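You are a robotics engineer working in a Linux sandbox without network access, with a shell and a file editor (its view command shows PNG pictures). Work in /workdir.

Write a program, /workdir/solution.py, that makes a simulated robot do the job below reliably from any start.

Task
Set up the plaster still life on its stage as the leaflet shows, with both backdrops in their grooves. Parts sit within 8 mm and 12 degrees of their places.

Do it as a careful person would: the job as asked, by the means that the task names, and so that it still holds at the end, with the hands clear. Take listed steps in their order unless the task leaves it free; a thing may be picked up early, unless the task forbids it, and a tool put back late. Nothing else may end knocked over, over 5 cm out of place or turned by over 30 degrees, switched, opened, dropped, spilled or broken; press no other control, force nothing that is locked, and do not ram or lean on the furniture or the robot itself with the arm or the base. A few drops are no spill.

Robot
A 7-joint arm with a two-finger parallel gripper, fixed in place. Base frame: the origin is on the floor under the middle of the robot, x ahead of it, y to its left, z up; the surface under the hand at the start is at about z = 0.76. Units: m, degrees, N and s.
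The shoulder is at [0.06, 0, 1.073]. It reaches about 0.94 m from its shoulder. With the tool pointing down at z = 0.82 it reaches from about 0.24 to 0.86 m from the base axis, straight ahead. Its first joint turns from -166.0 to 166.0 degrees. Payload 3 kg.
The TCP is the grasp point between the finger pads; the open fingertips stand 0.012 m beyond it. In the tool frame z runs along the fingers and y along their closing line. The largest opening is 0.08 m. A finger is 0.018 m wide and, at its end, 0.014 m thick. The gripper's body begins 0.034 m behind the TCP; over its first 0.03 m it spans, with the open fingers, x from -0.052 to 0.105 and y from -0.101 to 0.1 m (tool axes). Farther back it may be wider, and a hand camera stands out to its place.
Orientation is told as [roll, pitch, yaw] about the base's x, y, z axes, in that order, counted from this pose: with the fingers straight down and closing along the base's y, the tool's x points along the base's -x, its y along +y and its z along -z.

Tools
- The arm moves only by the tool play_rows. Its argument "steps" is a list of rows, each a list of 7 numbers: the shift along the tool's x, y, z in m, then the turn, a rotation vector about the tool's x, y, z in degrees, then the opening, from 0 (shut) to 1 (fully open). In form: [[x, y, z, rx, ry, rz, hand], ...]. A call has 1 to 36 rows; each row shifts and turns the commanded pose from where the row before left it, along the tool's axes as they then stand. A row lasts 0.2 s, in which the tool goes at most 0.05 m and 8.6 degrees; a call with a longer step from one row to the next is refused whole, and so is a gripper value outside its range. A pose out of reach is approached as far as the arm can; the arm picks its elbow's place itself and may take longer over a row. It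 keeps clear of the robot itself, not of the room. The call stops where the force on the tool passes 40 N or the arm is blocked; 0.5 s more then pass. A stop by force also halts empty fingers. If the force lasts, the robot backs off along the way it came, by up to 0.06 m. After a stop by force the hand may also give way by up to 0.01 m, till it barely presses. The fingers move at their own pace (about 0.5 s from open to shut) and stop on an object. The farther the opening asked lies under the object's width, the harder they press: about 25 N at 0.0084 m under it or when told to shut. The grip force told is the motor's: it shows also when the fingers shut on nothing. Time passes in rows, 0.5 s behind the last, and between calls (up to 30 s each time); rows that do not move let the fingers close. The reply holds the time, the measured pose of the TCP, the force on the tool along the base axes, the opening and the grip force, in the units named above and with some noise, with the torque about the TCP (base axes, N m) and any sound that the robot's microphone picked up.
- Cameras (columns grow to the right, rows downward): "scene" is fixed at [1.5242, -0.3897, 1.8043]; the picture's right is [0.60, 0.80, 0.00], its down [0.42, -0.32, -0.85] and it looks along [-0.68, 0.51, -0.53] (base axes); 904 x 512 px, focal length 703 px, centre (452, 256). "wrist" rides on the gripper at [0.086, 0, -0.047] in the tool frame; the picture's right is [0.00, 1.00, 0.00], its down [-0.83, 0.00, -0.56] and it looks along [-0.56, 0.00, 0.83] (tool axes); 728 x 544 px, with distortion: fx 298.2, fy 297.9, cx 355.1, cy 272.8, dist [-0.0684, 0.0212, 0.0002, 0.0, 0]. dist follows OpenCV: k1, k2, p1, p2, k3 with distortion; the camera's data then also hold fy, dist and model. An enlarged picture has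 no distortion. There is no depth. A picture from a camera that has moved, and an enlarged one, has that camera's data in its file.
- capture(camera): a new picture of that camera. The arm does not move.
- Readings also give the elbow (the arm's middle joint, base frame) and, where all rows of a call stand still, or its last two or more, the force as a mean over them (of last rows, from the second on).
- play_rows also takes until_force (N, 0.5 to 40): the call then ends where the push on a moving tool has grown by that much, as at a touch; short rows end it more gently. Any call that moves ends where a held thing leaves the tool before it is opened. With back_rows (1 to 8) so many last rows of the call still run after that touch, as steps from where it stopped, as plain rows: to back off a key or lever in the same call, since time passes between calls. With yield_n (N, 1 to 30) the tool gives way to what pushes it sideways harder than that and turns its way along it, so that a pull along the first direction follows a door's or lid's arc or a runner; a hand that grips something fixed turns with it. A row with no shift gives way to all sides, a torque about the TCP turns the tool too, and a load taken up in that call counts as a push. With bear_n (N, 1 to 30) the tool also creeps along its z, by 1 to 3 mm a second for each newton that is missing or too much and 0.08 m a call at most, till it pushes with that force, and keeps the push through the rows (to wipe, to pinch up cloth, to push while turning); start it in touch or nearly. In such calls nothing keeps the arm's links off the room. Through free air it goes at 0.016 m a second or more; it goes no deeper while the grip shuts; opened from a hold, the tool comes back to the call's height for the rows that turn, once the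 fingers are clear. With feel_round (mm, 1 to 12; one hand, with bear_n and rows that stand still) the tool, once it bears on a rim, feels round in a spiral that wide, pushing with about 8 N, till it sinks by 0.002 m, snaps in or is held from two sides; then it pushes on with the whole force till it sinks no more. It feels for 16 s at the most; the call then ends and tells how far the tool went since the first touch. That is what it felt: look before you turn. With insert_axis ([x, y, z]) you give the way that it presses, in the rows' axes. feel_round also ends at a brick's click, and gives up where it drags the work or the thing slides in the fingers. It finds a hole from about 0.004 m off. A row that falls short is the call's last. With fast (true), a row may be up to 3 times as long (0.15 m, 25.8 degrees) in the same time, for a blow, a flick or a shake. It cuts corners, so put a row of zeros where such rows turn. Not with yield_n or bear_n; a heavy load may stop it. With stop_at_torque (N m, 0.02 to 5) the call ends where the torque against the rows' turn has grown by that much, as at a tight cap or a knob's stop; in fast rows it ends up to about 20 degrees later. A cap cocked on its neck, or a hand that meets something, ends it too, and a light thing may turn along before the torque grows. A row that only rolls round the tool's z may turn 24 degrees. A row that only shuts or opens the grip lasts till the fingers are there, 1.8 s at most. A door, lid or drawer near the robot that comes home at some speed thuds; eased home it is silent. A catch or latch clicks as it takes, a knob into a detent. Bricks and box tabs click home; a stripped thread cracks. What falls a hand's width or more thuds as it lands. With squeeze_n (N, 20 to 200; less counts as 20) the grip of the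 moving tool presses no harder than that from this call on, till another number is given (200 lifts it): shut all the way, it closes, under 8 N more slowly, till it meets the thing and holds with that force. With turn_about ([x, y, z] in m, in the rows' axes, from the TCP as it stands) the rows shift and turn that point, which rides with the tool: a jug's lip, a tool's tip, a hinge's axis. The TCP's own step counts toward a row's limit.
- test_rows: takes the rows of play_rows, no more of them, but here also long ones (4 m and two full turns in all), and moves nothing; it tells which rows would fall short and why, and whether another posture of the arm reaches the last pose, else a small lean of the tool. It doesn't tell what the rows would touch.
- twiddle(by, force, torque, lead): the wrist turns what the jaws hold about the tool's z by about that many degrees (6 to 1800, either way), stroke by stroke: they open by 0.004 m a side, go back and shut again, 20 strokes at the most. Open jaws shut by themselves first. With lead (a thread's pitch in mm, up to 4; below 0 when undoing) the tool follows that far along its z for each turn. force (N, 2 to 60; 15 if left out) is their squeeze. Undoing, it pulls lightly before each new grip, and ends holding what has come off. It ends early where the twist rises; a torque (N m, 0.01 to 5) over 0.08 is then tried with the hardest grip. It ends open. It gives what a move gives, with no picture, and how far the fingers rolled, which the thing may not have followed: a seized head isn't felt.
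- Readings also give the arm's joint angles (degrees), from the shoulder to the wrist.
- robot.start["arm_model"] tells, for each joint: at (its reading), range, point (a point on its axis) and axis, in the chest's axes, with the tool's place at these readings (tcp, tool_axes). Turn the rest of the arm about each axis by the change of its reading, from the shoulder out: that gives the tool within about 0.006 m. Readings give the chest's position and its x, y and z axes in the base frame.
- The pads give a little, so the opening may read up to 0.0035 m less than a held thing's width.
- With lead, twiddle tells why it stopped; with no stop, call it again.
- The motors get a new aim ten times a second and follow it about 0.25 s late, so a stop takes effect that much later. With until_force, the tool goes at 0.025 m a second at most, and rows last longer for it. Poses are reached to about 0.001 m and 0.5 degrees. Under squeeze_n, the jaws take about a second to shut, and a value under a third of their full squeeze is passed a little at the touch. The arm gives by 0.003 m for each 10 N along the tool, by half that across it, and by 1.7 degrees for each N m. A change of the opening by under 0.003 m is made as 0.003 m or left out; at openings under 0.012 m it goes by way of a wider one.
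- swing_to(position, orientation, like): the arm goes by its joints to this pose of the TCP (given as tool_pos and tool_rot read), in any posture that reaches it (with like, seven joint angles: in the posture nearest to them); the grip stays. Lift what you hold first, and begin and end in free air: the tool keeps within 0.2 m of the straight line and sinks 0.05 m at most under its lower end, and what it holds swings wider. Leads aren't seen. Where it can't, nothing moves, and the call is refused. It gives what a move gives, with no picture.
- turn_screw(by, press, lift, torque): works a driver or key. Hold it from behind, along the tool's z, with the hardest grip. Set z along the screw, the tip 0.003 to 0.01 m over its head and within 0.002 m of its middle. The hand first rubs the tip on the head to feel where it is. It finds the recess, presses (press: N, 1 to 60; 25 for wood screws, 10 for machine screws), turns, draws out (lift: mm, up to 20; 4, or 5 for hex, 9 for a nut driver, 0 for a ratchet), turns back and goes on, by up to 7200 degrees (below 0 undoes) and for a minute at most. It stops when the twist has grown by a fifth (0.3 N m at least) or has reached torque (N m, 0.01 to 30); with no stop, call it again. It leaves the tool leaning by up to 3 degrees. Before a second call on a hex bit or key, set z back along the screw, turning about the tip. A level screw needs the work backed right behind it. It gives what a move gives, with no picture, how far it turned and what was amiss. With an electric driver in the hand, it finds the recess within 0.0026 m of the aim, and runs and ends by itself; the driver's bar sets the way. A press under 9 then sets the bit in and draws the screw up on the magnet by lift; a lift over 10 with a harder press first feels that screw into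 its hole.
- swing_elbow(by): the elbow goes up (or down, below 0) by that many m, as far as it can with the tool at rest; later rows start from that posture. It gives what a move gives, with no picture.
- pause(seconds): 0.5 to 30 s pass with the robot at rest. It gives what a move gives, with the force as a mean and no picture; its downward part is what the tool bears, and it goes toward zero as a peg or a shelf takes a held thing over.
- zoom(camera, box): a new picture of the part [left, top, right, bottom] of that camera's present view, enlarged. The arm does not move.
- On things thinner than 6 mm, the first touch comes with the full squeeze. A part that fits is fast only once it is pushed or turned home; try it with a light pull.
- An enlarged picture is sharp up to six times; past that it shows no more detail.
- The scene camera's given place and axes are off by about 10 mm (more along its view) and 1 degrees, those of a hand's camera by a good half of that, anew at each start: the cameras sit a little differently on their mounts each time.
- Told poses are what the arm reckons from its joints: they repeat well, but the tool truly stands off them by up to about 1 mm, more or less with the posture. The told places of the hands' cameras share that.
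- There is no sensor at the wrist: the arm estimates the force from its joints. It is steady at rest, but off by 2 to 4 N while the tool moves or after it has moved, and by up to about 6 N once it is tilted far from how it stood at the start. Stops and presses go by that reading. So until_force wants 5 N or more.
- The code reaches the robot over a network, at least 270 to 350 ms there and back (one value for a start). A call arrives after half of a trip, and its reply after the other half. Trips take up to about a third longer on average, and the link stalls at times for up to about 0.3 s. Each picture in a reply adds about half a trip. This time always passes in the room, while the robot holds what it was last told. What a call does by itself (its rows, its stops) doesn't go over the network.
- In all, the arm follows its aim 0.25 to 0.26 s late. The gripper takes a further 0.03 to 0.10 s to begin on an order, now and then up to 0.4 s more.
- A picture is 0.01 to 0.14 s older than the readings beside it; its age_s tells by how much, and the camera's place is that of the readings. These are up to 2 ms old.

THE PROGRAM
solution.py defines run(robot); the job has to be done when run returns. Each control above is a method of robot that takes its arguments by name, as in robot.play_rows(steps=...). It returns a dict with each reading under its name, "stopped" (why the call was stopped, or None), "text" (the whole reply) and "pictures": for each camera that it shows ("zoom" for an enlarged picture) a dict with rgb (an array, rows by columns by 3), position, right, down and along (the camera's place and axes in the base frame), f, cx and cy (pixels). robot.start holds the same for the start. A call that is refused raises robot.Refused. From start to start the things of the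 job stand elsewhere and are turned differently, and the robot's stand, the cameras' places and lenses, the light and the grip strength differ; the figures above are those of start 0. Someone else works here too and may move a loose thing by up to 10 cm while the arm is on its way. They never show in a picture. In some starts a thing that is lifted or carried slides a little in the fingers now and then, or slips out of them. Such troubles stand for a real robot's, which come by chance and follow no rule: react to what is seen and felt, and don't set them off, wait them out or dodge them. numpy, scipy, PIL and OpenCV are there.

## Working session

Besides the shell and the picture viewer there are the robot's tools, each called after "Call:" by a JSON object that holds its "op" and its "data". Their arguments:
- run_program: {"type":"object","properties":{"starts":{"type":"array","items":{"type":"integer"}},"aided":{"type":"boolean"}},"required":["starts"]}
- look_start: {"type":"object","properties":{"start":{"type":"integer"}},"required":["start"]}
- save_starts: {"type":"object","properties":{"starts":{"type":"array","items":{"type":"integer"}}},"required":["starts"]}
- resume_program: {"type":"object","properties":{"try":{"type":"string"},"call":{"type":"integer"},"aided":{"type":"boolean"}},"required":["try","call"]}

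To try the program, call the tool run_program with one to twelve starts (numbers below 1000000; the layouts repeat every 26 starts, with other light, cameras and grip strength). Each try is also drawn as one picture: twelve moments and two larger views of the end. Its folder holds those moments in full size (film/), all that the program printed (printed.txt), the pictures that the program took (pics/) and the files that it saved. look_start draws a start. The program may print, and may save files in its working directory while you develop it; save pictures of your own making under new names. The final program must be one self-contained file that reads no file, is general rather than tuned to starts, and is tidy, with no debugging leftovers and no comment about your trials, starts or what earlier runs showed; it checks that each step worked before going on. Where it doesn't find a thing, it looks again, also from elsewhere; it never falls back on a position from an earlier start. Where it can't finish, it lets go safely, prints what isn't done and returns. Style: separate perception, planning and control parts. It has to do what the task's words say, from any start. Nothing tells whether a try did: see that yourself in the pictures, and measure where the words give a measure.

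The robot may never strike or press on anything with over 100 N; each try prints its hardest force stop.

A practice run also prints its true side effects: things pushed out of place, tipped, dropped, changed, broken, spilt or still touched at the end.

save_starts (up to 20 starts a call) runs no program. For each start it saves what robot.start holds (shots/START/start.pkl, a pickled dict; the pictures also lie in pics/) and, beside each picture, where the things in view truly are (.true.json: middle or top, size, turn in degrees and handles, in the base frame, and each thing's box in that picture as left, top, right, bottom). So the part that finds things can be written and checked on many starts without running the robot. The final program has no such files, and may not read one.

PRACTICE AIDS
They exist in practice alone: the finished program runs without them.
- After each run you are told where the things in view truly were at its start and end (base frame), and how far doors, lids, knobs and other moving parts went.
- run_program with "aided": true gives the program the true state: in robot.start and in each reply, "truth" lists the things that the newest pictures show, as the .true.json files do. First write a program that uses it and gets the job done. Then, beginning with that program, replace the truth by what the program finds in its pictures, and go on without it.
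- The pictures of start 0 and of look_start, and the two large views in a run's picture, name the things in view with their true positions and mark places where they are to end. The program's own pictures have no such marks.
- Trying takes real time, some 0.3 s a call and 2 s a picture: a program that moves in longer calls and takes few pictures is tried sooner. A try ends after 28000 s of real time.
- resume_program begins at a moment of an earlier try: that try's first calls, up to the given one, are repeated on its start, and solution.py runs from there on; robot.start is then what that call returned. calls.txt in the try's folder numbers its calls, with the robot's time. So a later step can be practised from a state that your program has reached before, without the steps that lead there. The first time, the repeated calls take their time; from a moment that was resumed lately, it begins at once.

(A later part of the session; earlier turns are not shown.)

Call:
{"op": "run_program", "data": {"starts": [232,233,234,235,236,237,238,239,240,241,242,243]}}

```text
start 232: the program ran to its end; ended at 647 s after 273 calls; force stops 0; side effects: none; picture: runs/065_start232/film.png
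truly, at the start (base frame, m): still-life stage middle [0.456, 0.552, 0.769], turned 8.0 degrees; wide backdrop middle [0.081, 0.627, 0.834], turned -7.0 degrees; narrow backdrop middle [0.198, 0.574, 0.834], turned -7.0 degrees; plaster cube middle [0.241, 0.509, 0.8], turned 176.0 degrees; plaster tube middle [0.033, 0.568, 0.81], turned 130.0 degrees; plaster cone middle [-0.042, 0.497, 0.816], turned 178.0 degrees; plaster ball middle [0.236, 0.443, 0.798], turned -85.0 degrees; plaster prism middle [0.106, 0.499, 0.802], turned -22.0 degrees; cast board middle [0.116, 0.545, 0.768], turned -7.0 degrees
truly, at the end (base frame, m): still-life stage middle [0.455, 0.55, 0.769], turned 9.0 degrees; wide backdrop middle [0.451, 0.625, 0.836], turned 9.0 degrees; narrow backdrop middle [0.348, 0.534, 0.836], turned -81.0 degrees; plaster cube middle [0.404, 0.564, 0.802], turned -141.0 degrees; plaster tube middle [0.511, 0.587, 0.812], turned 26.0 degrees; plaster cone middle [0.404, 0.564, 0.866], turned 144.0 degrees; plaster ball middle [0.511, 0.587, 0.864], turned -75.0 degrees; plaster prism middle [0.474, 0.508, 0.804], turned -111.0 degrees; cast board middle [0.116, 0.545, 0.768], turned -7.0 degrees
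truly, parts that move: sharpener crank turns from 0 (shut) to 360 (open) degrees: 0 at the start, 0 to 0 on the way, 0 at the end; eraser case lid turns from 0 (shut) to 120 (open) degrees: -0 at the start, -0 to -0 on the way, -0 at the end; plain ear cup turns from 0 (shut) to 95 (open) degrees: 0 at the start, 0 to 0 on the way, 0 at the end; keyed ear cup turns from 0 (shut) to 95 (open) degrees: 0 at the start, 0 to 0 on the way, 0 at the end
Setback: the prism is not where it was.
The still life is set up.

start 233: the program ran to its end; ended at 747 s after 296 calls; force stops 0; side effects: none; picture: runs/065_start233/film.png
truly, at the start (base frame, m): still-life stage middle [0.466, 0.601, 0.769], turned -159.0 degrees; wide backdrop middle [0.032, 0.689, 0.834], turned 0.0 degrees; narrow backdrop middle [0.155, 0.651, 0.834], turned 0.0 degrees; plaster cube middle [-0.059, 0.594, 0.8], turned 57.0 degrees; plaster tube middle [0.102, 0.598, 0.81], turned 153.0 degrees; plaster cone middle [-0.098, 0.491, 0.805], turned 175.0 degrees; plaster ball middle [0.339, 0.699, 0.782], turned 89.0 degrees; plaster prism middle [0.186, 0.467, 0.781], turned 2.0 degrees; cast board middle [0.077, 0.613, 0.768], turned 0.0 degrees
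truly, at the end (base frame, m): still-life stage middle [0.466, 0.6, 0.769], turned -159.0 degrees; wide backdrop middle [0.485, 0.528, 0.836], turned 21.0 degrees; narrow backdrop middle [0.566, 0.639, 0.836], turned -69.0 degrees; plaster cube middle [0.519, 0.597, 0.802], turned 52.0 degrees; plaster tube middle [0.418, 0.553, 0.812], turned 143.0 degrees; plaster cone middle [0.519, 0.597, 0.866], turned 54.0 degrees; plaster ball middle [0.418, 0.553, 0.864], turned 80.0 degrees; plaster prism middle [0.438, 0.638, 0.804], turned 22.0 degrees; still-life leaflet middle [0.168, 0.84, 0.893], turned 0.0 degrees; eraser case lid middle [0.42, 0.947, 0.787], turned to -0.0 degrees (shut 0.0, open 120.0); eraser case middle [0.42, 0.95, 0.773], turned 0.0 degrees; cast board middle [0.077, 0.613, 0.768], turned 0.0 degrees; folding headphones middle [0.688, 0.868, 0.784], turned 0.0 degrees; white block eraser middle [0.33, 1.075, 0.77], turned 6.0 degrees; plain ear cup middle [0.701, 0.83, 0.801], turned to 0.0 degrees (shut 0.0, open 95.0)
truly, parts that move: plain ear cup turns from 0 (shut) to 95 (open) degrees: 0 at the start, 0 to 0 on the way, 0 at the end; eraser case lid turns from 0 (shut) to 120 (open) degrees: -0 at the start, -0 to -0 on the way, -0 at the end; sharpener crank turns from 0 (shut) to 360 (open) degrees: 0 at the start, 0 to 0 on the way, 0 at the end; keyed ear cup turns from 0 (shut) to 95 (open) degrees: 0 at the start, 0 to 0 on the way, 0 at the end; headphones power key slides from 0 (shut) to 1 (open) mm: -0 at the start, -0 to -0 on the way, -0 at the end
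Setback: the arm was stopped: stopped in row 5: the held thing left the tool; the commanded pose is now the measured one.
The still life is set up.

start 234: the program ran to its end; ended at 867 s after 349 calls; force stops 0; side effects: none; picture: runs/065_start234/film.png
truly, at the start (base frame, m): still-life stage middle [0.625, 0.501, 0.769], turned -75.0 degrees; wide backdrop middle [0.122, 0.567, 0.834], turned 6.0 degrees; narrow backdrop middle [0.248, 0.542, 0.834], turned 6.0 degrees; plaster cube middle [0.175, 0.434, 0.8], turned -19.0 degrees; plaster tube middle [0.017, 0.511, 0.81], turned 66.0 degrees; plaster cone middle [-0.044, 0.396, 0.771], turned 87.0 degrees; plaster ball middle [0.267, 0.448, 0.798], turned 104.0 degrees; plaster prism middle [0.139, 0.511, 0.802], turned -5.0 degrees; cast board middle [0.175, 0.496, 0.768], turned 6.0 degrees; still-life leaflet middle [0.268, 0.74, 0.893], turned 0.0 degrees; shavings tray middle [0.001, 0.75, 0.783], turned 0.0 degrees; sharpener crank middle [-0.087, 0.75, 0.811], turned to 0.0 degrees (shut 0.0, open 360.0)
truly, at the end (base frame, m): still-life stage middle [0.619, 0.497, 0.769], turned -76.0 degrees; wide backdrop middle [0.696, 0.508, 0.836], turned 104.0 degrees; narrow backdrop middle [0.592, 0.605, 0.836], turned 14.0 degrees; plaster cube middle [0.63, 0.548, 0.802], turned -136.0 degrees; plaster tube middle [0.661, 0.444, 0.812], turned -156.0 degrees; plaster cone middle [0.63, 0.55, 0.866], turned 75.0 degrees; plaster ball middle [0.661, 0.444, 0.864], turned 94.0 degrees; plaster prism middle [0.578, 0.475, 0.804], turned -16.0 degrees; plain ear cup middle [0.801, 0.73, 0.801], turned to 0.0 degrees (shut 0.0, open 95.0); folding headphones middle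 [0.788, 0.768, 0.784], turned 0.0 degrees; keyed ear cup middle [0.779, 0.822, 0.8], turned to 0.0 degrees (shut 0.0, open 95.0)
truly, parts that move: sharpener crank turns from 0 (shut) to 360 (open) degrees: 0 at the start, 0 to 0 on the way, 0 at the end; eraser case lid turns from 0 (shut) to 120 (open) degrees: -0 at the start, -0 to -0 on the way, -0 at the end; plain ear cup turns from 0 (shut) to 95 (open) degrees: 0 at the start, 0 to 0 on the way, 0 at the end; keyed ear cup turns from 0 (shut) to 95 (open) degrees: 0 at the start, 0 to 0 on the way, 0 at the end; headphones power key slides from 0 (shut) to 1 (open) mm: -0 at the start, -0 to -0 on the way, -0 at the end
Setback: the cone is not where it was.
Setback: the arm was stopped: stopped in row 7: the held thing left the tool; the commanded pose is now the measured one.
The still life is set up.

start 235: the program ran to its end; ended at 793 s after 316 calls; force stops 0; side effects: none; picture: runs/065_start235/film.png
truly, at the start (base frame, m): still-life stage middle [0.523, 0.591, 0.769], turned -146.0 degrees; wide backdrop middle [0.144, 0.664, 0.834], turned -3.0 degrees; narrow backdrop middle [0.265, 0.62, 0.834], turned -3.0 degrees; plaster cube middle [0.135, 0.464, 0.791], turned 93.0 degrees; plaster tube middle [-0.047, 0.582, 0.78], turned 92.0 degrees; plaster cone middle [-0.053, 0.525, 0.771], turned 28.0 degrees; plaster ball middle [0.251, 0.525, 0.798], turned -122.0 degrees; plaster prism middle [0.105, 0.545, 0.802], turned 128.0 degrees; cast board middle [0.185, 0.585, 0.768], turned -3.0 degrees
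truly, at the end (base frame, m): still-life stage middle [0.502, 0.568, 0.769], turned -148.0 degrees; wide backdrop middle [0.536, 0.498, 0.836], turned 32.0 degrees; narrow backdrop middle [0.596, 0.627, 0.836], turned -58.0 degrees; plaster cube middle [0.554, 0.575, 0.802], turned 152.0 degrees; plaster tube middle [0.464, 0.511, 0.812], turned 167.0 degrees; plaster cone middle [0.554, 0.575, 0.866], turned 154.0 degrees; plaster ball middle [0.464, 0.511, 0.864], turned -40.0 degrees; plaster prism middle [0.467, 0.599, 0.804], turned 33.0 degrees; plain ear cup middle [0.801, 0.83, 0.801], turned to 0.0 degrees (shut 0.0, open 95.0); folding headphones middle [0.788, 0.868, 0.784], turned 0.0 degrees; still-life leaflet middle [0.268, 0.84, 0.893], turned 0.0 degrees
truly, parts that move: sharpener crank turns from 0 (shut) to 360 (open) degrees: 0 at the start, 0 to 0 on the way, 0 at the end; plain ear cup turns from 0 (shut) to 95 (open) degrees: 0 at the start, 0 to 0 on the way, 0 at the end; eraser case lid turns from 0 (shut) to 120 (open) degrees: -0 at the start, -0 to -0 on the way, -0 at the end; keyed ear cup turns from 0 (shut) to 95 (open) degrees: 0 at the start, 0 to 0 on the way, 0 at the end
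The still life is set up.

start 236: the program ran to its end; ended at 730 s after 299 calls; force stops 0; side effects: none; picture: runs/065_start236/film.png
truly, at the start (base frame, m): still-life stage middle [0.44, 0.637, 0.769], turned -89.0 degrees; wide backdrop middle [-0.057, 0.733, 0.834], turned -4.0 degrees; narrow backdrop middle [0.063, 0.688, 0.834], turned -4.0 degrees; plaster cube middle [-0.013, 0.533, 0.792], turned -103.0 degrees; plaster tube middle [0.128, 0.736, 0.81], turned 69.0 degrees; plaster cone middle [-0.049, 0.67, 0.816], turned 169.0 degrees; plaster ball middle [0.1, 0.599, 0.795], turned -4.0 degrees; plaster prism middle [-0.156, 0.67, 0.802], turned 96.0 degrees
truly, at the end (base frame, m): still-life stage middle [0.44, 0.635, 0.769], turned -90.0 degrees; wide backdrop middle [0.514, 0.628, 0.836], turned -89.0 degrees; narrow backdrop middle [0.439, 0.743, 0.836], turned -180.0 degrees; plaster cube middle [0.461, 0.682, 0.802], turned 30.0 degrees; plaster tube middle [0.467, 0.572, 0.812], turned 138.0 degrees; plaster cone middle [0.461, 0.684, 0.866], turned 104.0 degrees; plaster ball middle [0.467, 0.572, 0.864], turned -93.0 degrees; plaster prism middle [0.395, 0.622, 0.804], turned -89.0 degrees
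truly, parts that move: plain ear cup turns from 0 (shut) to 95 (open) degrees: 0 at the start, 0 to 0 on the way, 0 at the end; sharpener crank turns from 0 (shut) to 360 (open) degrees: 0 at the start, 0 to 0 on the way, 0 at the end; eraser case lid turns from 0 (shut) to 120 (open) degrees: -0 at the start, -0 to -0 on the way, -0 at the end; keyed ear cup turns from 0 (shut) to 95 (open) degrees: 0 at the start, 0 to 0 on the way, 0 at the end
Setback: the tube is not where it was.
The still life is set up.

start 237: the program ran to its end; ended at 726 s after 288 calls; force stops 0; side effects: none; picture: runs/065_start237/film.png
truly, at the start (base frame, m): still-life stage middle [0.517, 0.643, 0.769], turned 11.0 degrees; wide backdrop middle [0.123, 0.704, 0.834], turned -5.0 degrees; narrow backdrop middle [0.242, 0.656, 0.834], turned -5.0 degrees; plaster cube middle [0.117, 0.575, 0.8], turned -5.0 degrees; plaster tube middle [-0.044, 0.664, 0.78], turned -95.0 degrees; plaster cone middle [0.032, 0.55, 0.816], turned -129.0 degrees; plaster ball middle [0.384, 0.583, 0.782], turned -154.0 degrees; plaster prism middle [0.187, 0.543, 0.802], turned -125.0 degrees
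truly, at the end (base frame, m): still-life stage middle [0.516, 0.642, 0.769], turned 11.0 degrees; wide backdrop middle [0.509, 0.716, 0.836], turned 11.0 degrees; narrow backdrop middle [0.41, 0.621, 0.836], turned 101.0 degrees; plaster cube middle [0.468, 0.657, 0.802], turned 40.0 degrees; plaster tube middle [0.571, 0.68, 0.812], turned -174.0 degrees; plaster cone middle [0.467, 0.656, 0.866], turned -178.0 degrees; plaster ball middle [0.571, 0.68, 0.864], turned 16.0 degrees; plaster prism middle [0.537, 0.6, 0.804], turned -109.0 degrees; cast board middle [0.161, 0.624, 0.768], turned -5.0 degrees; still-life leaflet middle [0.268, 0.89, 0.893], turned 0.0 degrees
truly, parts that move: sharpener crank turns from 0 (shut) to 360 (open) degrees: 0 at the start, 0 to 0 on the way, 0 at the end; eraser case lid turns from 0 (shut) to 120 (open) degrees: -0 at the start, -0 to -0 on the way, -0 at the end; plain ear cup turns from 0 (shut) to 95 (open) degrees: 0 at the start, 0 to 0 on the way, 0 at the end; keyed ear cup turns from 0 (shut) to 95 (open) degrees: 0 at the start, 0 to 0 on the way, 0 at the end
Setback: the arm was stopped: stopped in row 33: the held thing left the tool; the commanded pose is now the measured one.
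Setback: the arm was stopped: stopped in row 7: the held thing left the tool; the commanded pose is now the measured one.
The still life is set up.

start 238: the program ran to its end; ended at 845 s after 348 calls; force stops 0; side effects: none; picture: runs/065_start238/film.png
truly, at the start (base frame, m): still-life stage middle [0.404, 0.604, 0.769], turned -173.0 degrees; wide backdrop middle [-0.026, 0.698, 0.834], turned 0.0 degrees; narrow backdrop middle [0.097, 0.66, 0.834], turned 0.0 degrees; plaster cube middle [-0.022, 0.538, 0.8], turned -4.0 degrees; plaster tube middle [0.212, 0.485, 0.78], turned 41.0 degrees; plaster cone middle [0.108, 0.491, 0.805], turned -177.0 degrees; plaster ball middle [0.25, 0.614, 0.782], turned 84.0 degrees; plaster prism middle [-0.198, 0.521, 0.781], turned -71.0 degrees
truly, at the end (base frame, m): still-life stage middle [0.403, 0.602, 0.769], turned -174.0 degrees; wide backdrop middle [0.402, 0.531, 0.836], turned 6.0 degrees; narrow backdrop middle [0.509, 0.613, 0.836], turned -84.0 degrees; plaster cube middle [0.451, 0.586, 0.802], turned 36.0 degrees; plaster tube middle [0.342, 0.567, 0.812], turned 6.0 degrees; plaster cone middle [0.453, 0.586, 0.866], turned 176.0 degrees; plaster ball middle [0.342, 0.567, 0.864], turned 170.0 degrees; plaster prism middle [0.387, 0.645, 0.804], turned 66.0 degrees; plain ear cup middle [0.651, 0.83, 0.801], turned to 0.0 degrees (shut 0.0, open 95.0); folding headphones middle [0.638, 0.868, 0.784], turned 0.0 degrees; eraser case lid middle [0.37, 0.947, 0.787], turned to -0.0 degrees (shut 0.0, open 120.0); eraser case middle [0.37, 0.95, 0.773], turned 0.0 degrees; still-life leaflet middle [0.118, 0.84, 0.893], turned 0.0 degrees; keyed ear cup middle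 [0.629, 0.922, 0.8], turned to 0.0 degrees (shut 0.0, open 95.0)
truly, parts that move: sharpener crank turns from 0 (shut) to 360 (open) degrees: 0 at the start, 0 to 0 on the way, 0 at the end; eraser case lid turns from 0 (shut) to 120 (open) degrees: -0 at the start, -0 to -0 on the way, -0 at the end; plain ear cup turns from 0 (shut) to 95 (open) degrees: 0 at the start, 0 to 0 on the way, 0 at the end; keyed ear cup turns from 0 (shut) to 95 (open) degrees: 0 at the start, 0 to 0 on the way, 0 at the end
Setback: the arm was stopped: stopped in row 8: the held thing left the tool; the commanded pose is now the measured one.
Setback: the cone has slid in the fingers.
The still life is set up.

start 239: the program ran to its end; ended at 786 s after 315 calls; force stops 0; side effects: none; picture: runs/065_start239/film.png
truly, at the start (base frame, m): still-life stage middle [0.577, 0.605, 0.769], turned 175.0 degrees; wide backdrop middle [0.175, 0.681, 0.834], turned 0.0 degrees; narrow backdrop middle [0.298, 0.643, 0.834], turned 0.0 degrees; plaster cube middle [0.18, 0.553, 0.8], turned 0.0 degrees; plaster tube middle [0.072, 0.627, 0.81], turned 86.0 degrees; plaster cone middle [0.087, 0.553, 0.816], turned -33.0 degrees; plaster ball middle [0.325, 0.545, 0.798], turned -92.0 degrees; plaster prism middle [0.25, 0.532, 0.802], turned -119.0 degrees; cast board middle [0.22, 0.605, 0.768], turned 0.0 degrees
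truly, at the end (base frame, m): still-life stage middle [0.552, 0.577, 0.769], turned 176.0 degrees; wide backdrop middle [0.539, 0.503, 0.836], turned -4.0 degrees; narrow backdrop middle [0.656, 0.57, 0.836], turned -94.0 degrees; plaster cube middle [0.6, 0.552, 0.802], turned -154.0 degrees; plaster tube middle [0.489, 0.553, 0.812], turned 132.0 degrees; plaster cone middle [0.6, 0.552, 0.866], turned -72.0 degrees; plaster ball middle [0.489, 0.553, 0.864], turned -66.0 degrees; plaster prism middle [0.543, 0.622, 0.804], turned 116.0 degrees
truly, parts that move: sharpener crank turns from 0 (shut) to 360 (open) degrees: 0 at the start, 0 to 0 on the way, 0 at the end; eraser case lid turns from 0 (shut) to 120 (open) degrees: -0 at the start, -0 to -0 on the way, -0 at the end; plain ear cup turns from 0 (shut) to 95 (open) degrees: 0 at the start, 0 to 0 on the way, 0 at the end; keyed ear cup turns from 0 (shut) to 95 (open) degrees: 0 at the start, 0 to 0 on the way, 0 at the end
Setback: the arm was stopped: stopped in row 4: the held thing left the tool; the commanded pose is now the measured one.
Setback: the tube is not where it was.
The still life is set up.

start 240: the program ran to its end; ended at 718 s after 288 calls; force stops 0; side effects: none; picture: runs/065_start240/film.png
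truly, at the start (base frame, m): still-life stage middle [0.636, 0.064, 0.769], turned -129.0 degrees; wide backdrop middle [0.446, 0.404, 0.834], turned -46.0 degrees; narrow backdrop middle [0.505, 0.29, 0.834], turned -46.0 degrees; plaster cube middle [0.4, 0.328, 0.8], turned -128.0 degrees; plaster tube middle [0.349, 0.412, 0.81], turned -46.0 degrees; plaster cone middle [0.287, 0.379, 0.816], turned 71.0 degrees; plaster ball middle [0.45, 0.256, 0.798], turned 123.0 degrees; plaster prism middle [0.334, 0.191, 0.781], turned 135.0 degrees; cast board middle [0.423, 0.319, 0.768], turned -46.0 degrees; still-life leaflet middle [0.642, 0.405, 0.893], turned -45.0 degrees; shavings tray middle [0.46, 0.6, 0.783], turned -45.0 degrees; sharpener crank middle [0.398, 0.663, 0.811], turned to 0.0 degrees (shut 0.0, open 360.0)
truly, at the end (base frame, m): still-life stage middle [0.638, 0.065, 0.769], turned -130.0 degrees; wide backdrop middle [0.69, 0.011, 0.836], turned -130.0 degrees; narrow backdrop middle [0.706, 0.147, 0.836], turned -40.0 degrees; plaster cube middle [0.685, 0.087, 0.802], turned 170.0 degrees; plaster tube middle [0.619, -0.001, 0.812], turned 124.0 degrees; plaster cone middle [0.686, 0.086, 0.866], turned 15.0 degrees; plaster ball middle [0.619, -0.001, 0.864], turned 92.0 degrees; plaster prism middle [0.596, 0.084, 0.804], turned 170.0 degrees; still-life leaflet middle [0.642, 0.405, 0.893], turned -45.0 degrees; eraser case lid middle [0.896, 0.303, 0.787], turned to -0.0 degrees (shut 0.0, open 120.0); eraser case middle [0.898, 0.304, 0.773], turned -45.0 degrees; folding headphones middle [1.029, 0.058, 0.784], turned -45.0 degrees; plain ear cup middle [1.012, 0.021, 0.801], turned to 0.0 degrees (shut 0.0, open 95.0)
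truly, parts that move: sharpener crank turns from 0 (shut) to 360 (open) degrees: 0 at the start, 0 to 0 on the way, 0 at the end; plain ear cup turns from 0 (shut) to 95 (open) degrees: 0 at the start, 0 to 0 on the way, 0 at the end; eraser case lid turns from 0 (shut) to 120 (open) degrees: -0 at the start, -0 to -0 on the way, -0 at the end; keyed ear cup turns from 0 (shut) to 95 (open) degrees: 0 at the start, 0 to 0 on the way, 0 at the end
The still life is set up.

start 241: the program ran to its end; ended at 745 s after 310 calls; force stops 0; side effects: none; picture: runs/065_start241/film.png
truly, at the start (base frame, m): still-life stage middle [0.54, 0.624, 0.769], turned 9.0 degrees; wide backdrop middle [0.124, 0.689, 0.834], turned -4.0 degrees; narrow backdrop middle [0.244, 0.642, 0.834], turned -4.0 degrees; plaster cube middle [0.059, 0.631, 0.8], turned 113.0 degrees; plaster tube middle [0.312, 0.724, 0.796], turned 68.0 degrees; plaster cone middle [0.008, 0.494, 0.806], turned 100.0 degrees; plaster ball middle [0.274, 0.54, 0.798], turned -91.0 degrees; plaster prism middle [0.193, 0.528, 0.802], turned 60.0 degrees
truly, at the end (base frame, m): still-life stage middle [0.538, 0.623, 0.769], turned 10.0 degrees; wide backdrop middle [0.534, 0.697, 0.836], turned 9.0 degrees; narrow backdrop middle [0.431, 0.605, 0.836], turned -81.0 degrees; plaster cube middle [0.488, 0.637, 0.802], turned 130.0 degrees; plaster tube middle [0.594, 0.661, 0.812], turned 48.0 degrees; plaster cone middle [0.487, 0.635, 0.866], turned -124.0 degrees; plaster ball middle [0.594, 0.661, 0.864], turned -134.0 degrees; plaster prism middle [0.558, 0.58, 0.804], turned 130.0 degrees; still-life leaflet middle [0.268, 0.84, 0.893], turned 0.0 degrees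; eraser case lid middle [0.52, 0.947, 0.787], turned to -0.0 degrees (shut 0.0, open 120.0); folding headphones middle [0.788, 0.868, 0.784], turned 0.0 degrees; eraser case middle [0.52, 0.95, 0.773], turned 0.0 degrees; plain ear cup middle [0.801, 0.83, 0.801], turned to 0.0 degrees (shut 0.0, open 95.0); cast board middle [0.163, 0.609, 0.768], turned -4.0 degrees; keyed ear cup middle [0.779, 0.922, 0.8], turned to 0.0 degrees (shut 0.0, open 95.0)
truly, parts that move: sharpener crank turns from 0 (shut) to 360 (open) degrees: 0 at the start, 0 to 0 on the way, 0 at the end; eraser case lid turns from 0 (shut) to 120 (open) degrees: -0 at the start, -0 to -0 on the way, -0 at the end; plain ear cup turns from 0 (shut) to 95 (open) degrees: 0 at the start, 0 to 0 on the way, 0 at the end; keyed ear cup turns from 0 (shut) to 95 (open) degrees: 0 at the start, 0 to 0 on the way, 0 at the end; headphones power key slides from 0 (shut) to 1 (open) mm: -0 at the start, -0 to -0 on the way, -0 at the end
Setback: the prism is not where it was.
The still life is set up.

start 242: the program ran to its end; ended at 618 s after 255 calls; force stops 0; side effects: none; picture: runs/065_start242/film.png
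truly, at the start (base frame, m): still-life stage middle [0.711, 0.097, 0.769], turned -51.0 degrees; wide backdrop middle [0.452, 0.48, 0.834], turned -45.0 degrees; narrow backdrop middle [0.512, 0.365, 0.834], turned -45.0 degrees; plaster cube middle [0.407, 0.332, 0.8], turned 116.0 degrees; plaster tube middle [0.385, 0.459, 0.81], turned 152.0 degrees; plaster cone middle [0.26, 0.386, 0.805], turned -167.0 degrees; plaster ball middle [0.488, 0.266, 0.798], turned 150.0 degrees; plaster prism middle [0.434, 0.168, 0.781], turned 136.0 degrees; cast board middle [0.43, 0.394, 0.768], turned -45.0 degrees; still-life leaflet middle [0.642, 0.475, 0.893], turned -45.0 degrees
truly, at the end (base frame, m): still-life stage middle [0.711, 0.097, 0.769], turned -51.0 degrees; wide backdrop middle [0.77, 0.136, 0.836], turned -51.0 degrees; narrow backdrop middle [0.644, 0.177, 0.836], turned -141.0 degrees; plaster cube middle [0.697, 0.147, 0.802], turned 159.0 degrees; plaster tube middle [0.771, 0.068, 0.812], turned 73.0 degrees; plaster cone middle [0.696, 0.147, 0.866], turned 141.0 degrees; plaster ball middle [0.771, 0.068, 0.864], turned 119.0 degrees; plaster prism middle [0.683, 0.059, 0.804], turned 130.0 degrees
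truly, parts that move: plain ear cup turns from 0 (shut) to 95 (open) degrees: 0 at the start, 0 to 0 on the way, 0 at the end; eraser case lid turns from 0 (shut) to 120 (open) degrees: -0 at the start, -0 to -0 on the way, -0 at the end; sharpener crank turns from 0 (shut) to 360 (open) degrees: 0 at the start, 0 to 0 on the way, 0 at the end; keyed ear cup turns from 0 (shut) to 95 (open) degrees: 0 at the start, 0 to 0 on the way, 0 at the end; headphones power key slides from 0 (shut) to 1 (open) mm: -0 at the start, -0 to -0 on the way, -0 at the end
The still life is set up.

start 243: the program ran to its end; ended at 725 s after 301 calls; force stops 0; side effects: none; picture: runs/065_start243/film.png
truly, at the start (base frame, m): still-life stage middle [0.702, 0.054, 0.769], turned -29.0 degrees; wide backdrop middle [0.525, 0.387, 0.834], turned -48.0 degrees; narrow backdrop middle [0.579, 0.27, 0.834], turned -48.0 degrees; plaster cube middle [0.486, 0.346, 0.8], turned 33.0 degrees; plaster tube middle [0.37, 0.495, 0.78], turned 42.0 degrees; plaster cone middle [0.315, 0.318, 0.805], turned 138.0 degrees; plaster ball middle [0.408, 0.264, 0.798], turned 175.0 degrees; plaster prism middle [0.497, 0.245, 0.802], turned -48.0 degrees; cast board middle [0.499, 0.303, 0.768], turned -48.0 degrees
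truly, at the end (base frame, m): still-life stage middle [0.702, 0.054, 0.769], turned -29.0 degrees; wide backdrop middle [0.744, 0.115, 0.836], turned -29.0 degrees; narrow backdrop middle [0.604, 0.108, 0.836], turned 61.0 degrees; plaster cube middle [0.671, 0.096, 0.802], turned 1.0 degrees; plaster tube middle [0.77, 0.048, 0.812], turned 16.0 degrees; plaster cone middle [0.671, 0.098, 0.866], turned -169.0 degrees; plaster ball middle [0.77, 0.048, 0.864], turned -148.0 degrees; plaster prism middle [0.691, 0.009, 0.804], turned 151.0 degrees; still-life leaflet middle [0.713, 0.404, 0.893], turned -45.0 degrees; cast board middle [0.499, 0.303, 0.768], turned -48.0 degrees; eraser case lid middle [0.967, 0.302, 0.787], turned to -0.0 degrees (shut 0.0, open 120.0)
truly, parts that move: sharpener crank turns from 0 (shut) to 360 (open) degrees: 0 at the start, 0 to 0 on the way, 0 at the end; plain ear cup turns from 0 (shut) to 95 (open) degrees: 0 at the start, 0 to 0 on the way, 0 at the end; eraser case lid turns from 0 (shut) to 120 (open) degrees: -0 at the start, -0 to -0 on the way, -0 at the end; keyed ear cup turns from 0 (shut) to 95 (open) degrees: 0 at the start, 0 to 0 on the way, 0 at the end
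Setback: the arm was stopped: stopped in row 10: the held thing left the tool; the commanded pose is now the measured one.
Setback: the arm was stopped: stopped in row 8: the held thing left the tool; the commanded pose is now the measured one.
The still life is set up.
```

```bash
cd /workdir/dev; cat c2.py; python c2.py <<'E'
232|455 550 9|451 625 836 9|348 534 836 -81|404 564 802 -141|511 587 812|404 564 866|511 587 864|474 508 804 -111
233|466 600 -159|485 528 836 21|566 639 836 -69|519 597 802 52|418 553 812|519 597 866|418 553 864|438 638 804 22
234|619 497 -76|696 508 836 104|592 605 836 14|630 548 802 -136|661 444 812|630 550 866|661 444 864|578 475 804 -16
235|502 568 -148|536 498 836 32|596 627 836 -58|554 575 802 152|464 511 812|554 575 866|464 511 864|467 599 804 33
236|440 635 -90|514 628 836 -89|439 743 836 -180|461 682 802 30|467 572 812|461 684 866|467 572 864|395 622 804 -89
237|516 642 11|509 716 836 11|410 621 836 101|468 657 802 40|571 680 812|467 656 866|571 680 864|537 600 804 -109
238|403 602 -174|402 531 836 6|509 613 836 -84|451 586 802 36|342 567 812|453 586 866|342 567 864|387 645 804 66
239|552 577 176|539 503 836 -4|656 570 836 -94|600 552 802 -154|489 553 812|600 552 866|489 553 864|543 622 804 116
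240|638 65 -130|690 11 836 -130|706 147 836 -40|685 87 802 170|619 -1 812|686 86 866|619 -1 864|596 84 804 170
241|538 623 10|534 697 836 9|431 605 836 -81|488 637 802 130|594 661 812|487 635 866|594 661 864|558 580 804 130
242|711 97 -51|770 136 836 -51|644 177 836 -141|697 147 802 159|771 68 812|696 147 866|771 68 864|683 59 804 130
243|702 54 -29|744 115 836 -29|604 108 836 61|671 96 802 1|770 48 812|671 98 866|770 48 864|691 9 804 151
E
cd ../runs; cmp 065_start232/solution.py ../solution.py && echo same; grep -h "Setback" 065*/printed.txt | cut -c1-90 | sed 's/row [0-9]*/row N/' | sort | uniq -c; grep -l "left the tool" 065*/printed.txt; ls 065_start232
python - <<'E'
from PIL import Image
sh=Image.new('RGB',(1920,1600))
for i,n in enumerate(range(232,244)):
    im=Image.open(f'065_start{n}/film.png').convert('RGB'); W,H=im.size
    sh.paste(im.crop((W//2,H-400,W,H)),((i%3)*640,(i//3)*400))
sh.save('../dev/ends065.png')
E
```

```text
# compact rows: start | stage x y yaw | wide x y z yaw | narrow | cube | tube x y z | cone | ball | prism x y z yaw
import sys,numpy as np
sys.argv=sys.argv[:1]; src=open('chk.py').read().split('if len(sys.argv)')[0]; exec(src)
for line in sys.stdin:
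    f=[list(map(float,p.split())) for p in line.split('|')]
    th={'still-life stage':(np.array(f[1][:2]+[769])/1000,f[1][2])}
    for n,v in zip(P,f[2:]): th[n]=(np.array(v[:3])/1000,v[3] if len(v)>3 else 0)
    judge(int(f[0][0]),th)
232 OK  wide  0.4/0 | narro 0.2/0 | cube 1.1/0 | tube 1.5 | cone 1.1 | ball 1.5 | prism 0.3/0
233 OK  wide  0.9/0 | narro 1.6/0 | cube 1.1/1 | tube 2.3 | cone 1.1 | ball 2.3 | prism 1.4/1
234 OK  wide  2.5/0 | narro 3.5/0 | cube 1.3/0 | tube 1.1 | cone 0.9 | ball 1.1 | prism 1.1/0
235 OK  wide  2.5/0 | narro 3.2/0 | cube 1.3/0 | tube 0.8 | cone 1.3 | ball 0.8 | prism 1.4/1
236 OK  wide  1.4/1 | narro 1.9/0 | cube 2.2/0 | tube 2.1 | cone 2.1 | ball 2.1 | prism 1.3/1
237 OK  wide  1.3/0 | narro 1.3/0 | cube 4.0/1 | tube 2.3 | cone 2.7 | ball 2.3 | prism 1.2/0
238 OK  wide  4.4/0 | narro 1.6/0 | cube 2.8/0 | tube 2.3 | cone 1.8 | ball 2.3 | prism 0.6/0
239 OK  wide  0.3/0 | narro 3.9/0 | cube 2.0/0 | tube 1.1 | cone 2.0 | ball 1.1 | prism 0.1/0
240 OK  wide  0.4/0 | narro 2.1/0 | cube 1.5/0 | tube 1.2 | cone 1.2 | ball 1.2 | prism 0.5/0
241 OK  wide  1.6/1 | narro 0.5/1 | cube 1.4/0 | tube 1.3 | cone 2.2 | ball 1.3 | prism 1.6/0
242 OK  wide  4.7/0 | narro 4.5/0 | cube 2.4/0 | tube 1.9 | cone 3.1 | ball 1.9 | prism 1.5/1
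243 OK  wide  1.5/0 | narro 4.1/0 | cube 1.3/0 | tube 1.2 | cone 0.7 | ball 1.2 | prism 0.5/0
same
      2 Setback: the arm was stopped: stopped in row N: the held thing left the tool; the command
      6 Setback: the arm was stopped: stopped in row N: the held thing left the tool; the commande
      1 Setback: the cone has slid in the fingers.
      1 Setback: the cone is not where it was.
      2 Setback: the prism is not where it was.
      2 Setback: the tube is not where it was.
065_start233/printed.txt
065_start234/printed.txt
065_start237/printed.txt
065_start238/printed.txt
065_start239/printed.txt
065_start243/printed.txt
calls.txt
film
film.png
pics
printed.txt
solution.py
```

View /workdir/dev/ends065.png

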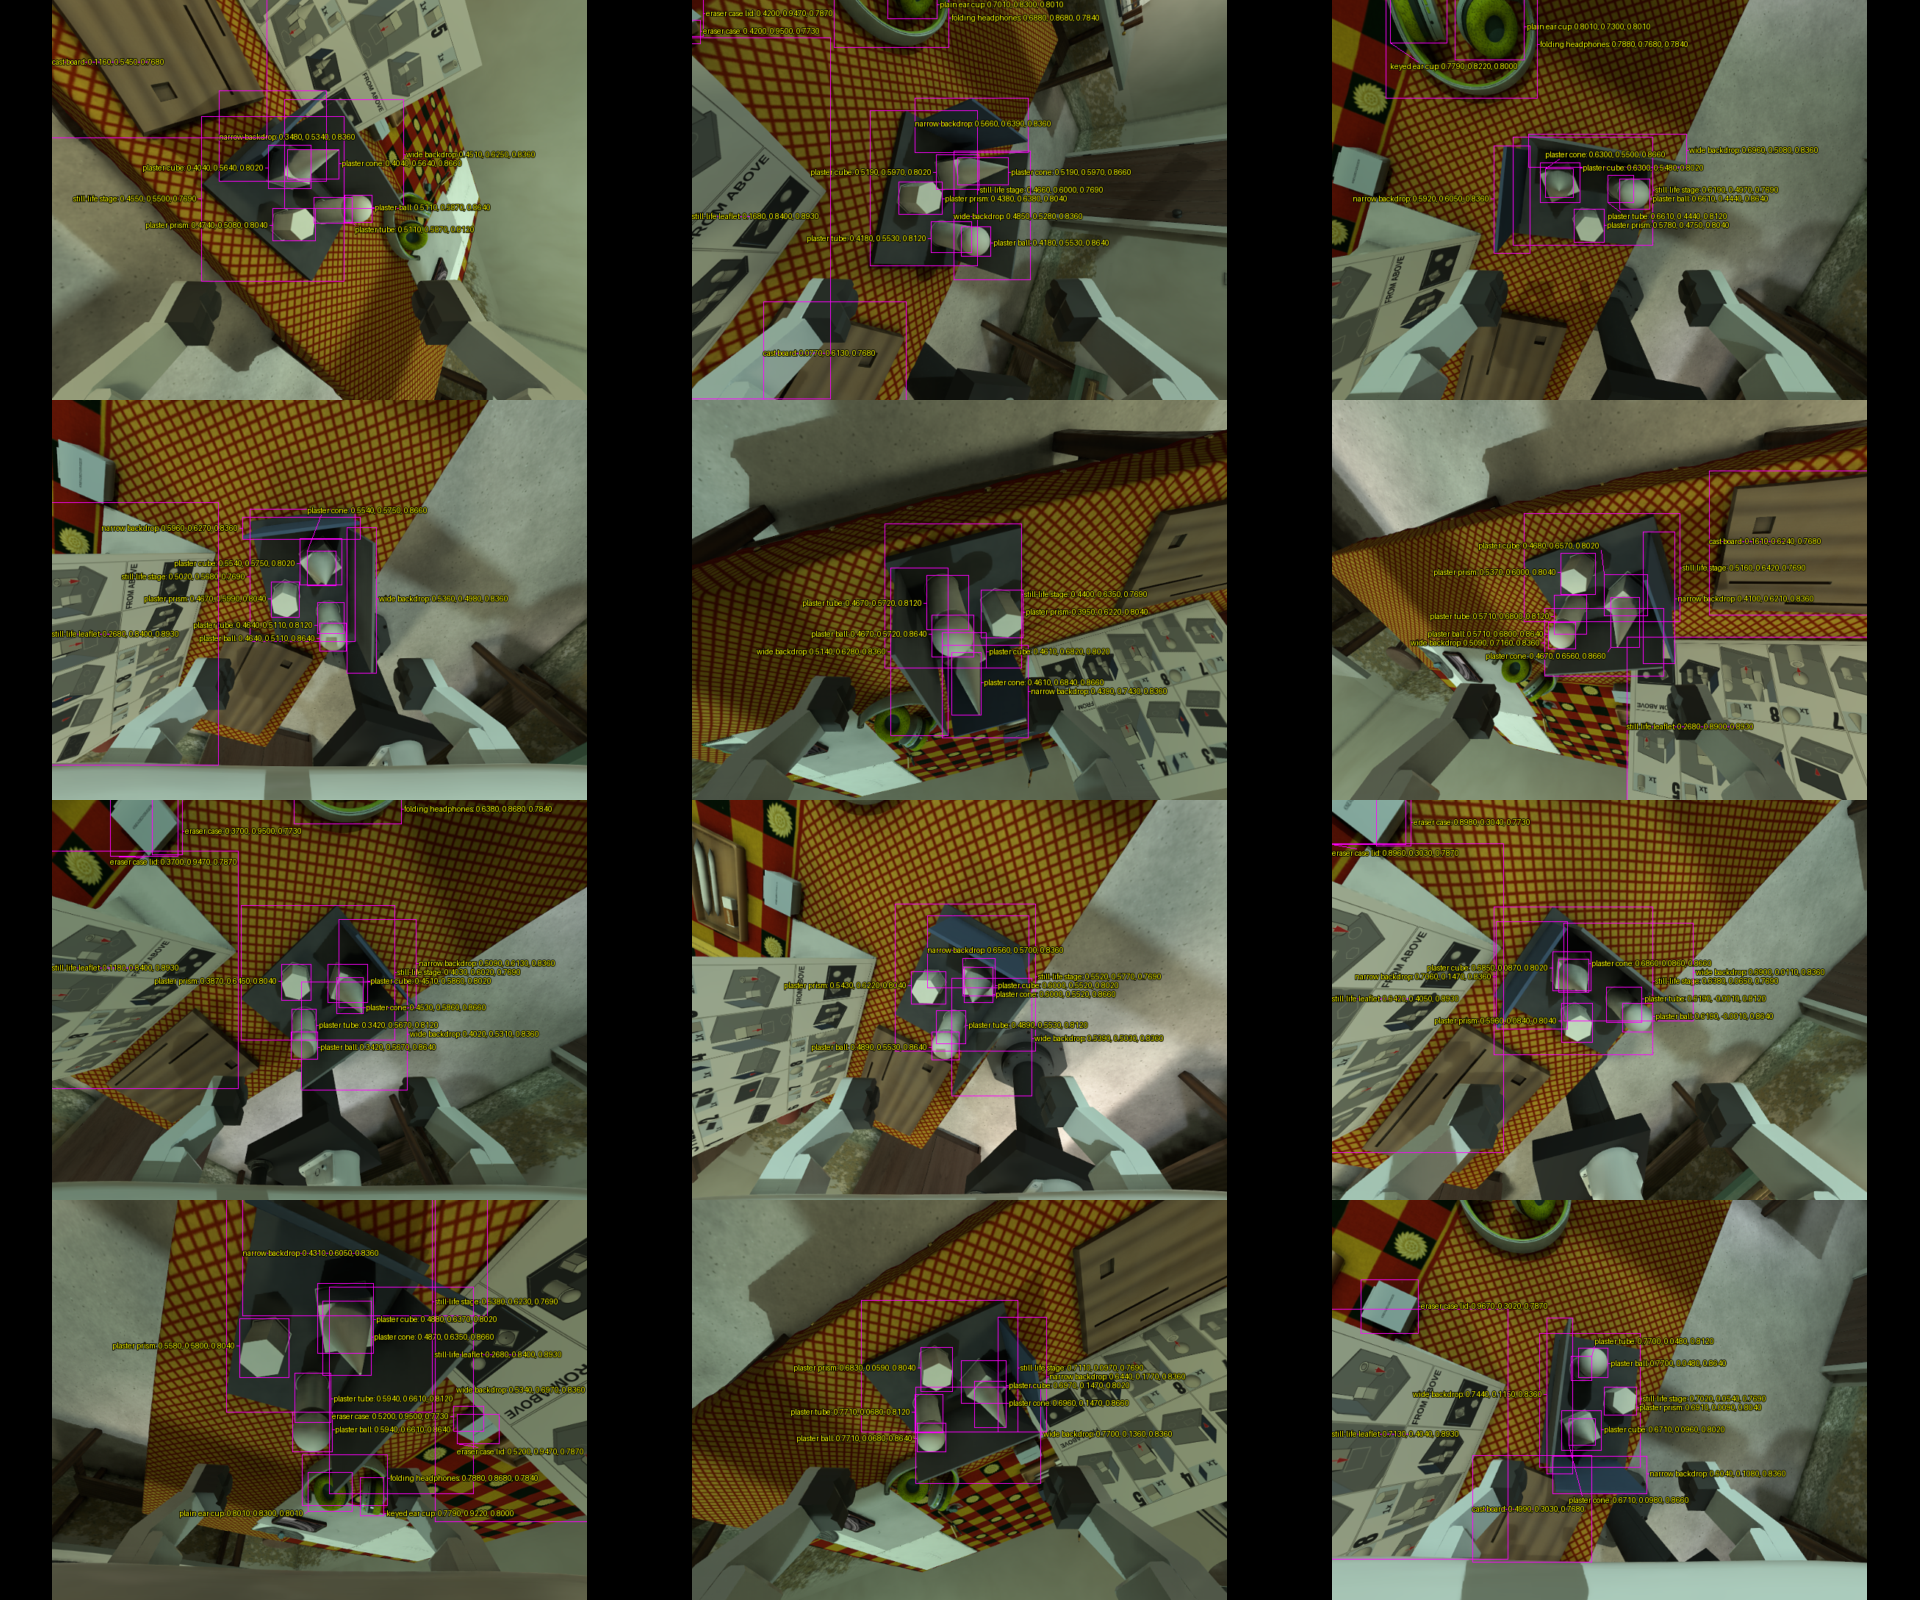

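Call:
{"op": "run_program", "data": {"starts": [160,256,257]}}

```text
start 160: the program ran to its end; ended at 874 s after 360 calls; force stops 0; side effects: none; picture: runs/066_start160/film.png
truly, at the start (base frame, m): still-life stage middle [0.404, 0.604, 0.769], turned -173.0 degrees; wide backdrop middle [-0.026, 0.698, 0.834], turned 0.0 degrees; narrow backdrop middle [0.097, 0.66, 0.834], turned 0.0 degrees; plaster cube middle [-0.022, 0.538, 0.8], turned -4.0 degrees; plaster tube middle [0.212, 0.485, 0.78], turned 41.0 degrees; plaster cone middle [0.108, 0.491, 0.805], turned -177.0 degrees; plaster ball middle [0.25, 0.614, 0.782], turned 84.0 degrees; plaster prism middle [-0.198, 0.521, 0.781], turned -71.0 degrees
truly, at the end (base frame, m): still-life stage middle [0.402, 0.601, 0.769], turned -175.0 degrees; wide backdrop middle [0.401, 0.527, 0.836], turned 5.0 degrees; narrow backdrop middle [0.513, 0.612, 0.836], turned -85.0 degrees; plaster cube middle [0.452, 0.585, 0.802], turned 35.0 degrees; plaster tube middle [0.341, 0.566, 0.812], turned -38.0 degrees; plaster cone middle [0.452, 0.585, 0.866], turned 125.0 degrees; plaster ball middle [0.341, 0.566, 0.864], turned 8.0 degrees; plaster prism middle [0.385, 0.646, 0.804], turned 65.0 degrees; plain ear cup middle [0.651, 0.83, 0.801], turned to 0.0 degrees (shut 0.0, open 95.0); folding headphones middle [0.638, 0.868, 0.784], turned 0.0 degrees; eraser case lid middle [0.37, 0.947, 0.787], turned to -0.0 degrees (shut 0.0, open 120.0); eraser case middle [0.37, 0.95, 0.773], turned 0.0 degrees; still-life leaflet middle [0.118, 0.84, 0.893], turned 0.0 degrees; keyed ear cup middle [0.629, 0.922, 0.8], turned to 0.0 degrees (shut 0.0, open 95.0)
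truly, parts that move: sharpener crank turns from 0 (shut) to 360 (open) degrees: 0 at the start, 0 to 0 on the way, 0 at the end; eraser case lid turns from 0 (shut) to 120 (open) degrees: -0 at the start, -0 to -0 on the way, -0 at the end; plain ear cup turns from 0 (shut) to 95 (open) degrees: 0 at the start, 0 to 0 on the way, 0 at the end; keyed ear cup turns from 0 (shut) to 95 (open) degrees: 0 at the start, 0 to 0 on the way, 0 at the end
Setback: the arm was stopped: stopped in row 9: the held thing left the tool; the commanded pose is now the measured one.
Setback: the arm was stopped: stopped in row 11: the held thing left the tool; the commanded pose is now the measured one.
The still life is set up.

start 256: the program ran to its end; ended at 594 s after 249 calls; force stops 0; side effects: none; picture: runs/066_start256/film.png
truly, at the start (base frame, m): still-life stage middle [0.402, 0.541, 0.769], turned -158.0 degrees; wide backdrop middle [0.025, 0.631, 0.834], turned 0.0 degrees; narrow backdrop middle [0.148, 0.593, 0.834], turned 0.0 degrees; plaster cube middle [0.114, 0.431, 0.792], turned -24.0 degrees; plaster tube middle [0.032, 0.54, 0.81], turned -79.0 degrees; plaster cone middle [-0.062, 0.427, 0.805], turned -50.0 degrees; plaster ball middle [0.174, 0.675, 0.782], turned 117.0 degrees; plaster prism middle [0.139, 0.539, 0.802], turned -125.0 degrees; cast board middle [0.07, 0.555, 0.768], turned 0.0 degrees; still-life leaflet middle [0.168, 0.79, 0.893], turned 0.0 degrees
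truly, at the end (base frame, m): still-life stage middle [0.402, 0.54, 0.769], turned -158.0 degrees; wide backdrop middle [0.423, 0.465, 0.836], turned 22.0 degrees; narrow backdrop middle [0.505, 0.581, 0.836], turned 112.0 degrees; plaster cube middle [0.454, 0.538, 0.802], turned 52.0 degrees; plaster tube middle [0.355, 0.492, 0.812], turned -20.0 degrees; plaster cone middle [0.454, 0.539, 0.866], turned -129.0 degrees; plaster ball middle [0.355, 0.492, 0.864], turned -60.0 degrees; plaster prism middle [0.375, 0.577, 0.804], turned -98.0 degrees; plain ear cup middle [0.701, 0.78, 0.801], turned to 0.0 degrees (shut 0.0, open 95.0); folding headphones middle [0.688, 0.818, 0.784], turned 0.0 degrees; still-life leaflet middle [0.168, 0.79, 0.893], turned 0.0 degrees; eraser case lid middle [0.42, 0.897, 0.787], turned to -0.0 degrees (shut 0.0, open 120.0); eraser case middle [0.42, 0.9, 0.773], turned 0.0 degrees; keyed ear cup middle [0.679, 0.872, 0.8], turned to 0.0 degrees (shut 0.0, open 95.0)
truly, parts that move: sharpener crank turns from 0 (shut) to 360 (open) degrees: 0 at the start, 0 to 0 on the way, 0 at the end; eraser case lid turns from 0 (shut) to 120 (open) degrees: -0 at the start, -0 to -0 on the way, -0 at the end; plain ear cup turns from 0 (shut) to 95 (open) degrees: 0 at the start, 0 to 0 on the way, 0 at the end; keyed ear cup turns from 0 (shut) to 95 (open) degrees: 0 at the start, 0 to 0 on the way, 0 at the end; headphones power key slides from 0 (shut) to 1 (open) mm: -0 at the start, -0 to -0 on the way, -0 at the end
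The still life is set up.

start 257: the program ran to its end; ended at 701 s after 283 calls; force stops 0; side effects: none; picture: runs/066_start257/film.png
truly, at the start (base frame, m): still-life stage middle [0.626, 0.086, 0.769], turned 137.0 degrees; wide backdrop middle [0.469, 0.441, 0.834], turned -45.0 degrees; narrow backdrop middle [0.53, 0.327, 0.834], turned -45.0 degrees; plaster cube middle [0.344, 0.252, 0.784], turned 133.0 degrees; plaster tube middle [0.301, 0.52, 0.78], turned 45.0 degrees; plaster cone middle [0.276, 0.293, 0.771], turned -41.0 degrees; plaster ball middle [0.511, 0.223, 0.798], turned 152.0 degrees; plaster prism middle [0.391, 0.424, 0.802], turned 31.0 degrees; cast board middle [0.447, 0.355, 0.768], turned -45.0 degrees; still-life leaflet middle [0.677, 0.44, 0.893], turned -45.0 degrees
truly, at the end (base frame, m): still-life stage middle [0.624, 0.086, 0.769], turned 135.0 degrees; wide backdrop middle [0.569, 0.042, 0.836], turned -45.0 degrees; narrow backdrop middle [0.7, 0.011, 0.836], turned -134.0 degrees; plaster cube middle [0.645, 0.037, 0.802], turned 165.0 degrees; plaster tube middle [0.561, 0.109, 0.812], turned 160.0 degrees; plaster cone middle [0.645, 0.037, 0.866], turned -171.0 degrees; plaster ball middle [0.561, 0.109, 0.864], turned -132.0 degrees; plaster prism middle [0.647, 0.126, 0.804], turned 16.0 degrees; plain ear cup middle [1.048, 0.056, 0.801], turned to 0.0 degrees (shut 0.0, open 95.0); folding headphones middle [1.065, 0.093, 0.784], turned -45.0 degrees
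truly, parts that move: sharpener crank turns from 0 (shut) to 360 (open) degrees: 0 at the start, 0 to 0 on the way, 0 at the end; eraser case lid turns from 0 (shut) to 120 (open) degrees: -0 at the start, -0 to -0 on the way, -0 at the end; plain ear cup turns from 0 (shut) to 95 (open) degrees: 0 at the start, 0 to 0 on the way, 0 at the end; keyed ear cup turns from 0 (shut) to 95 (open) degrees: 0 at the start, 0 to 0 on the way, 0 at the end
The still life is set up.
```

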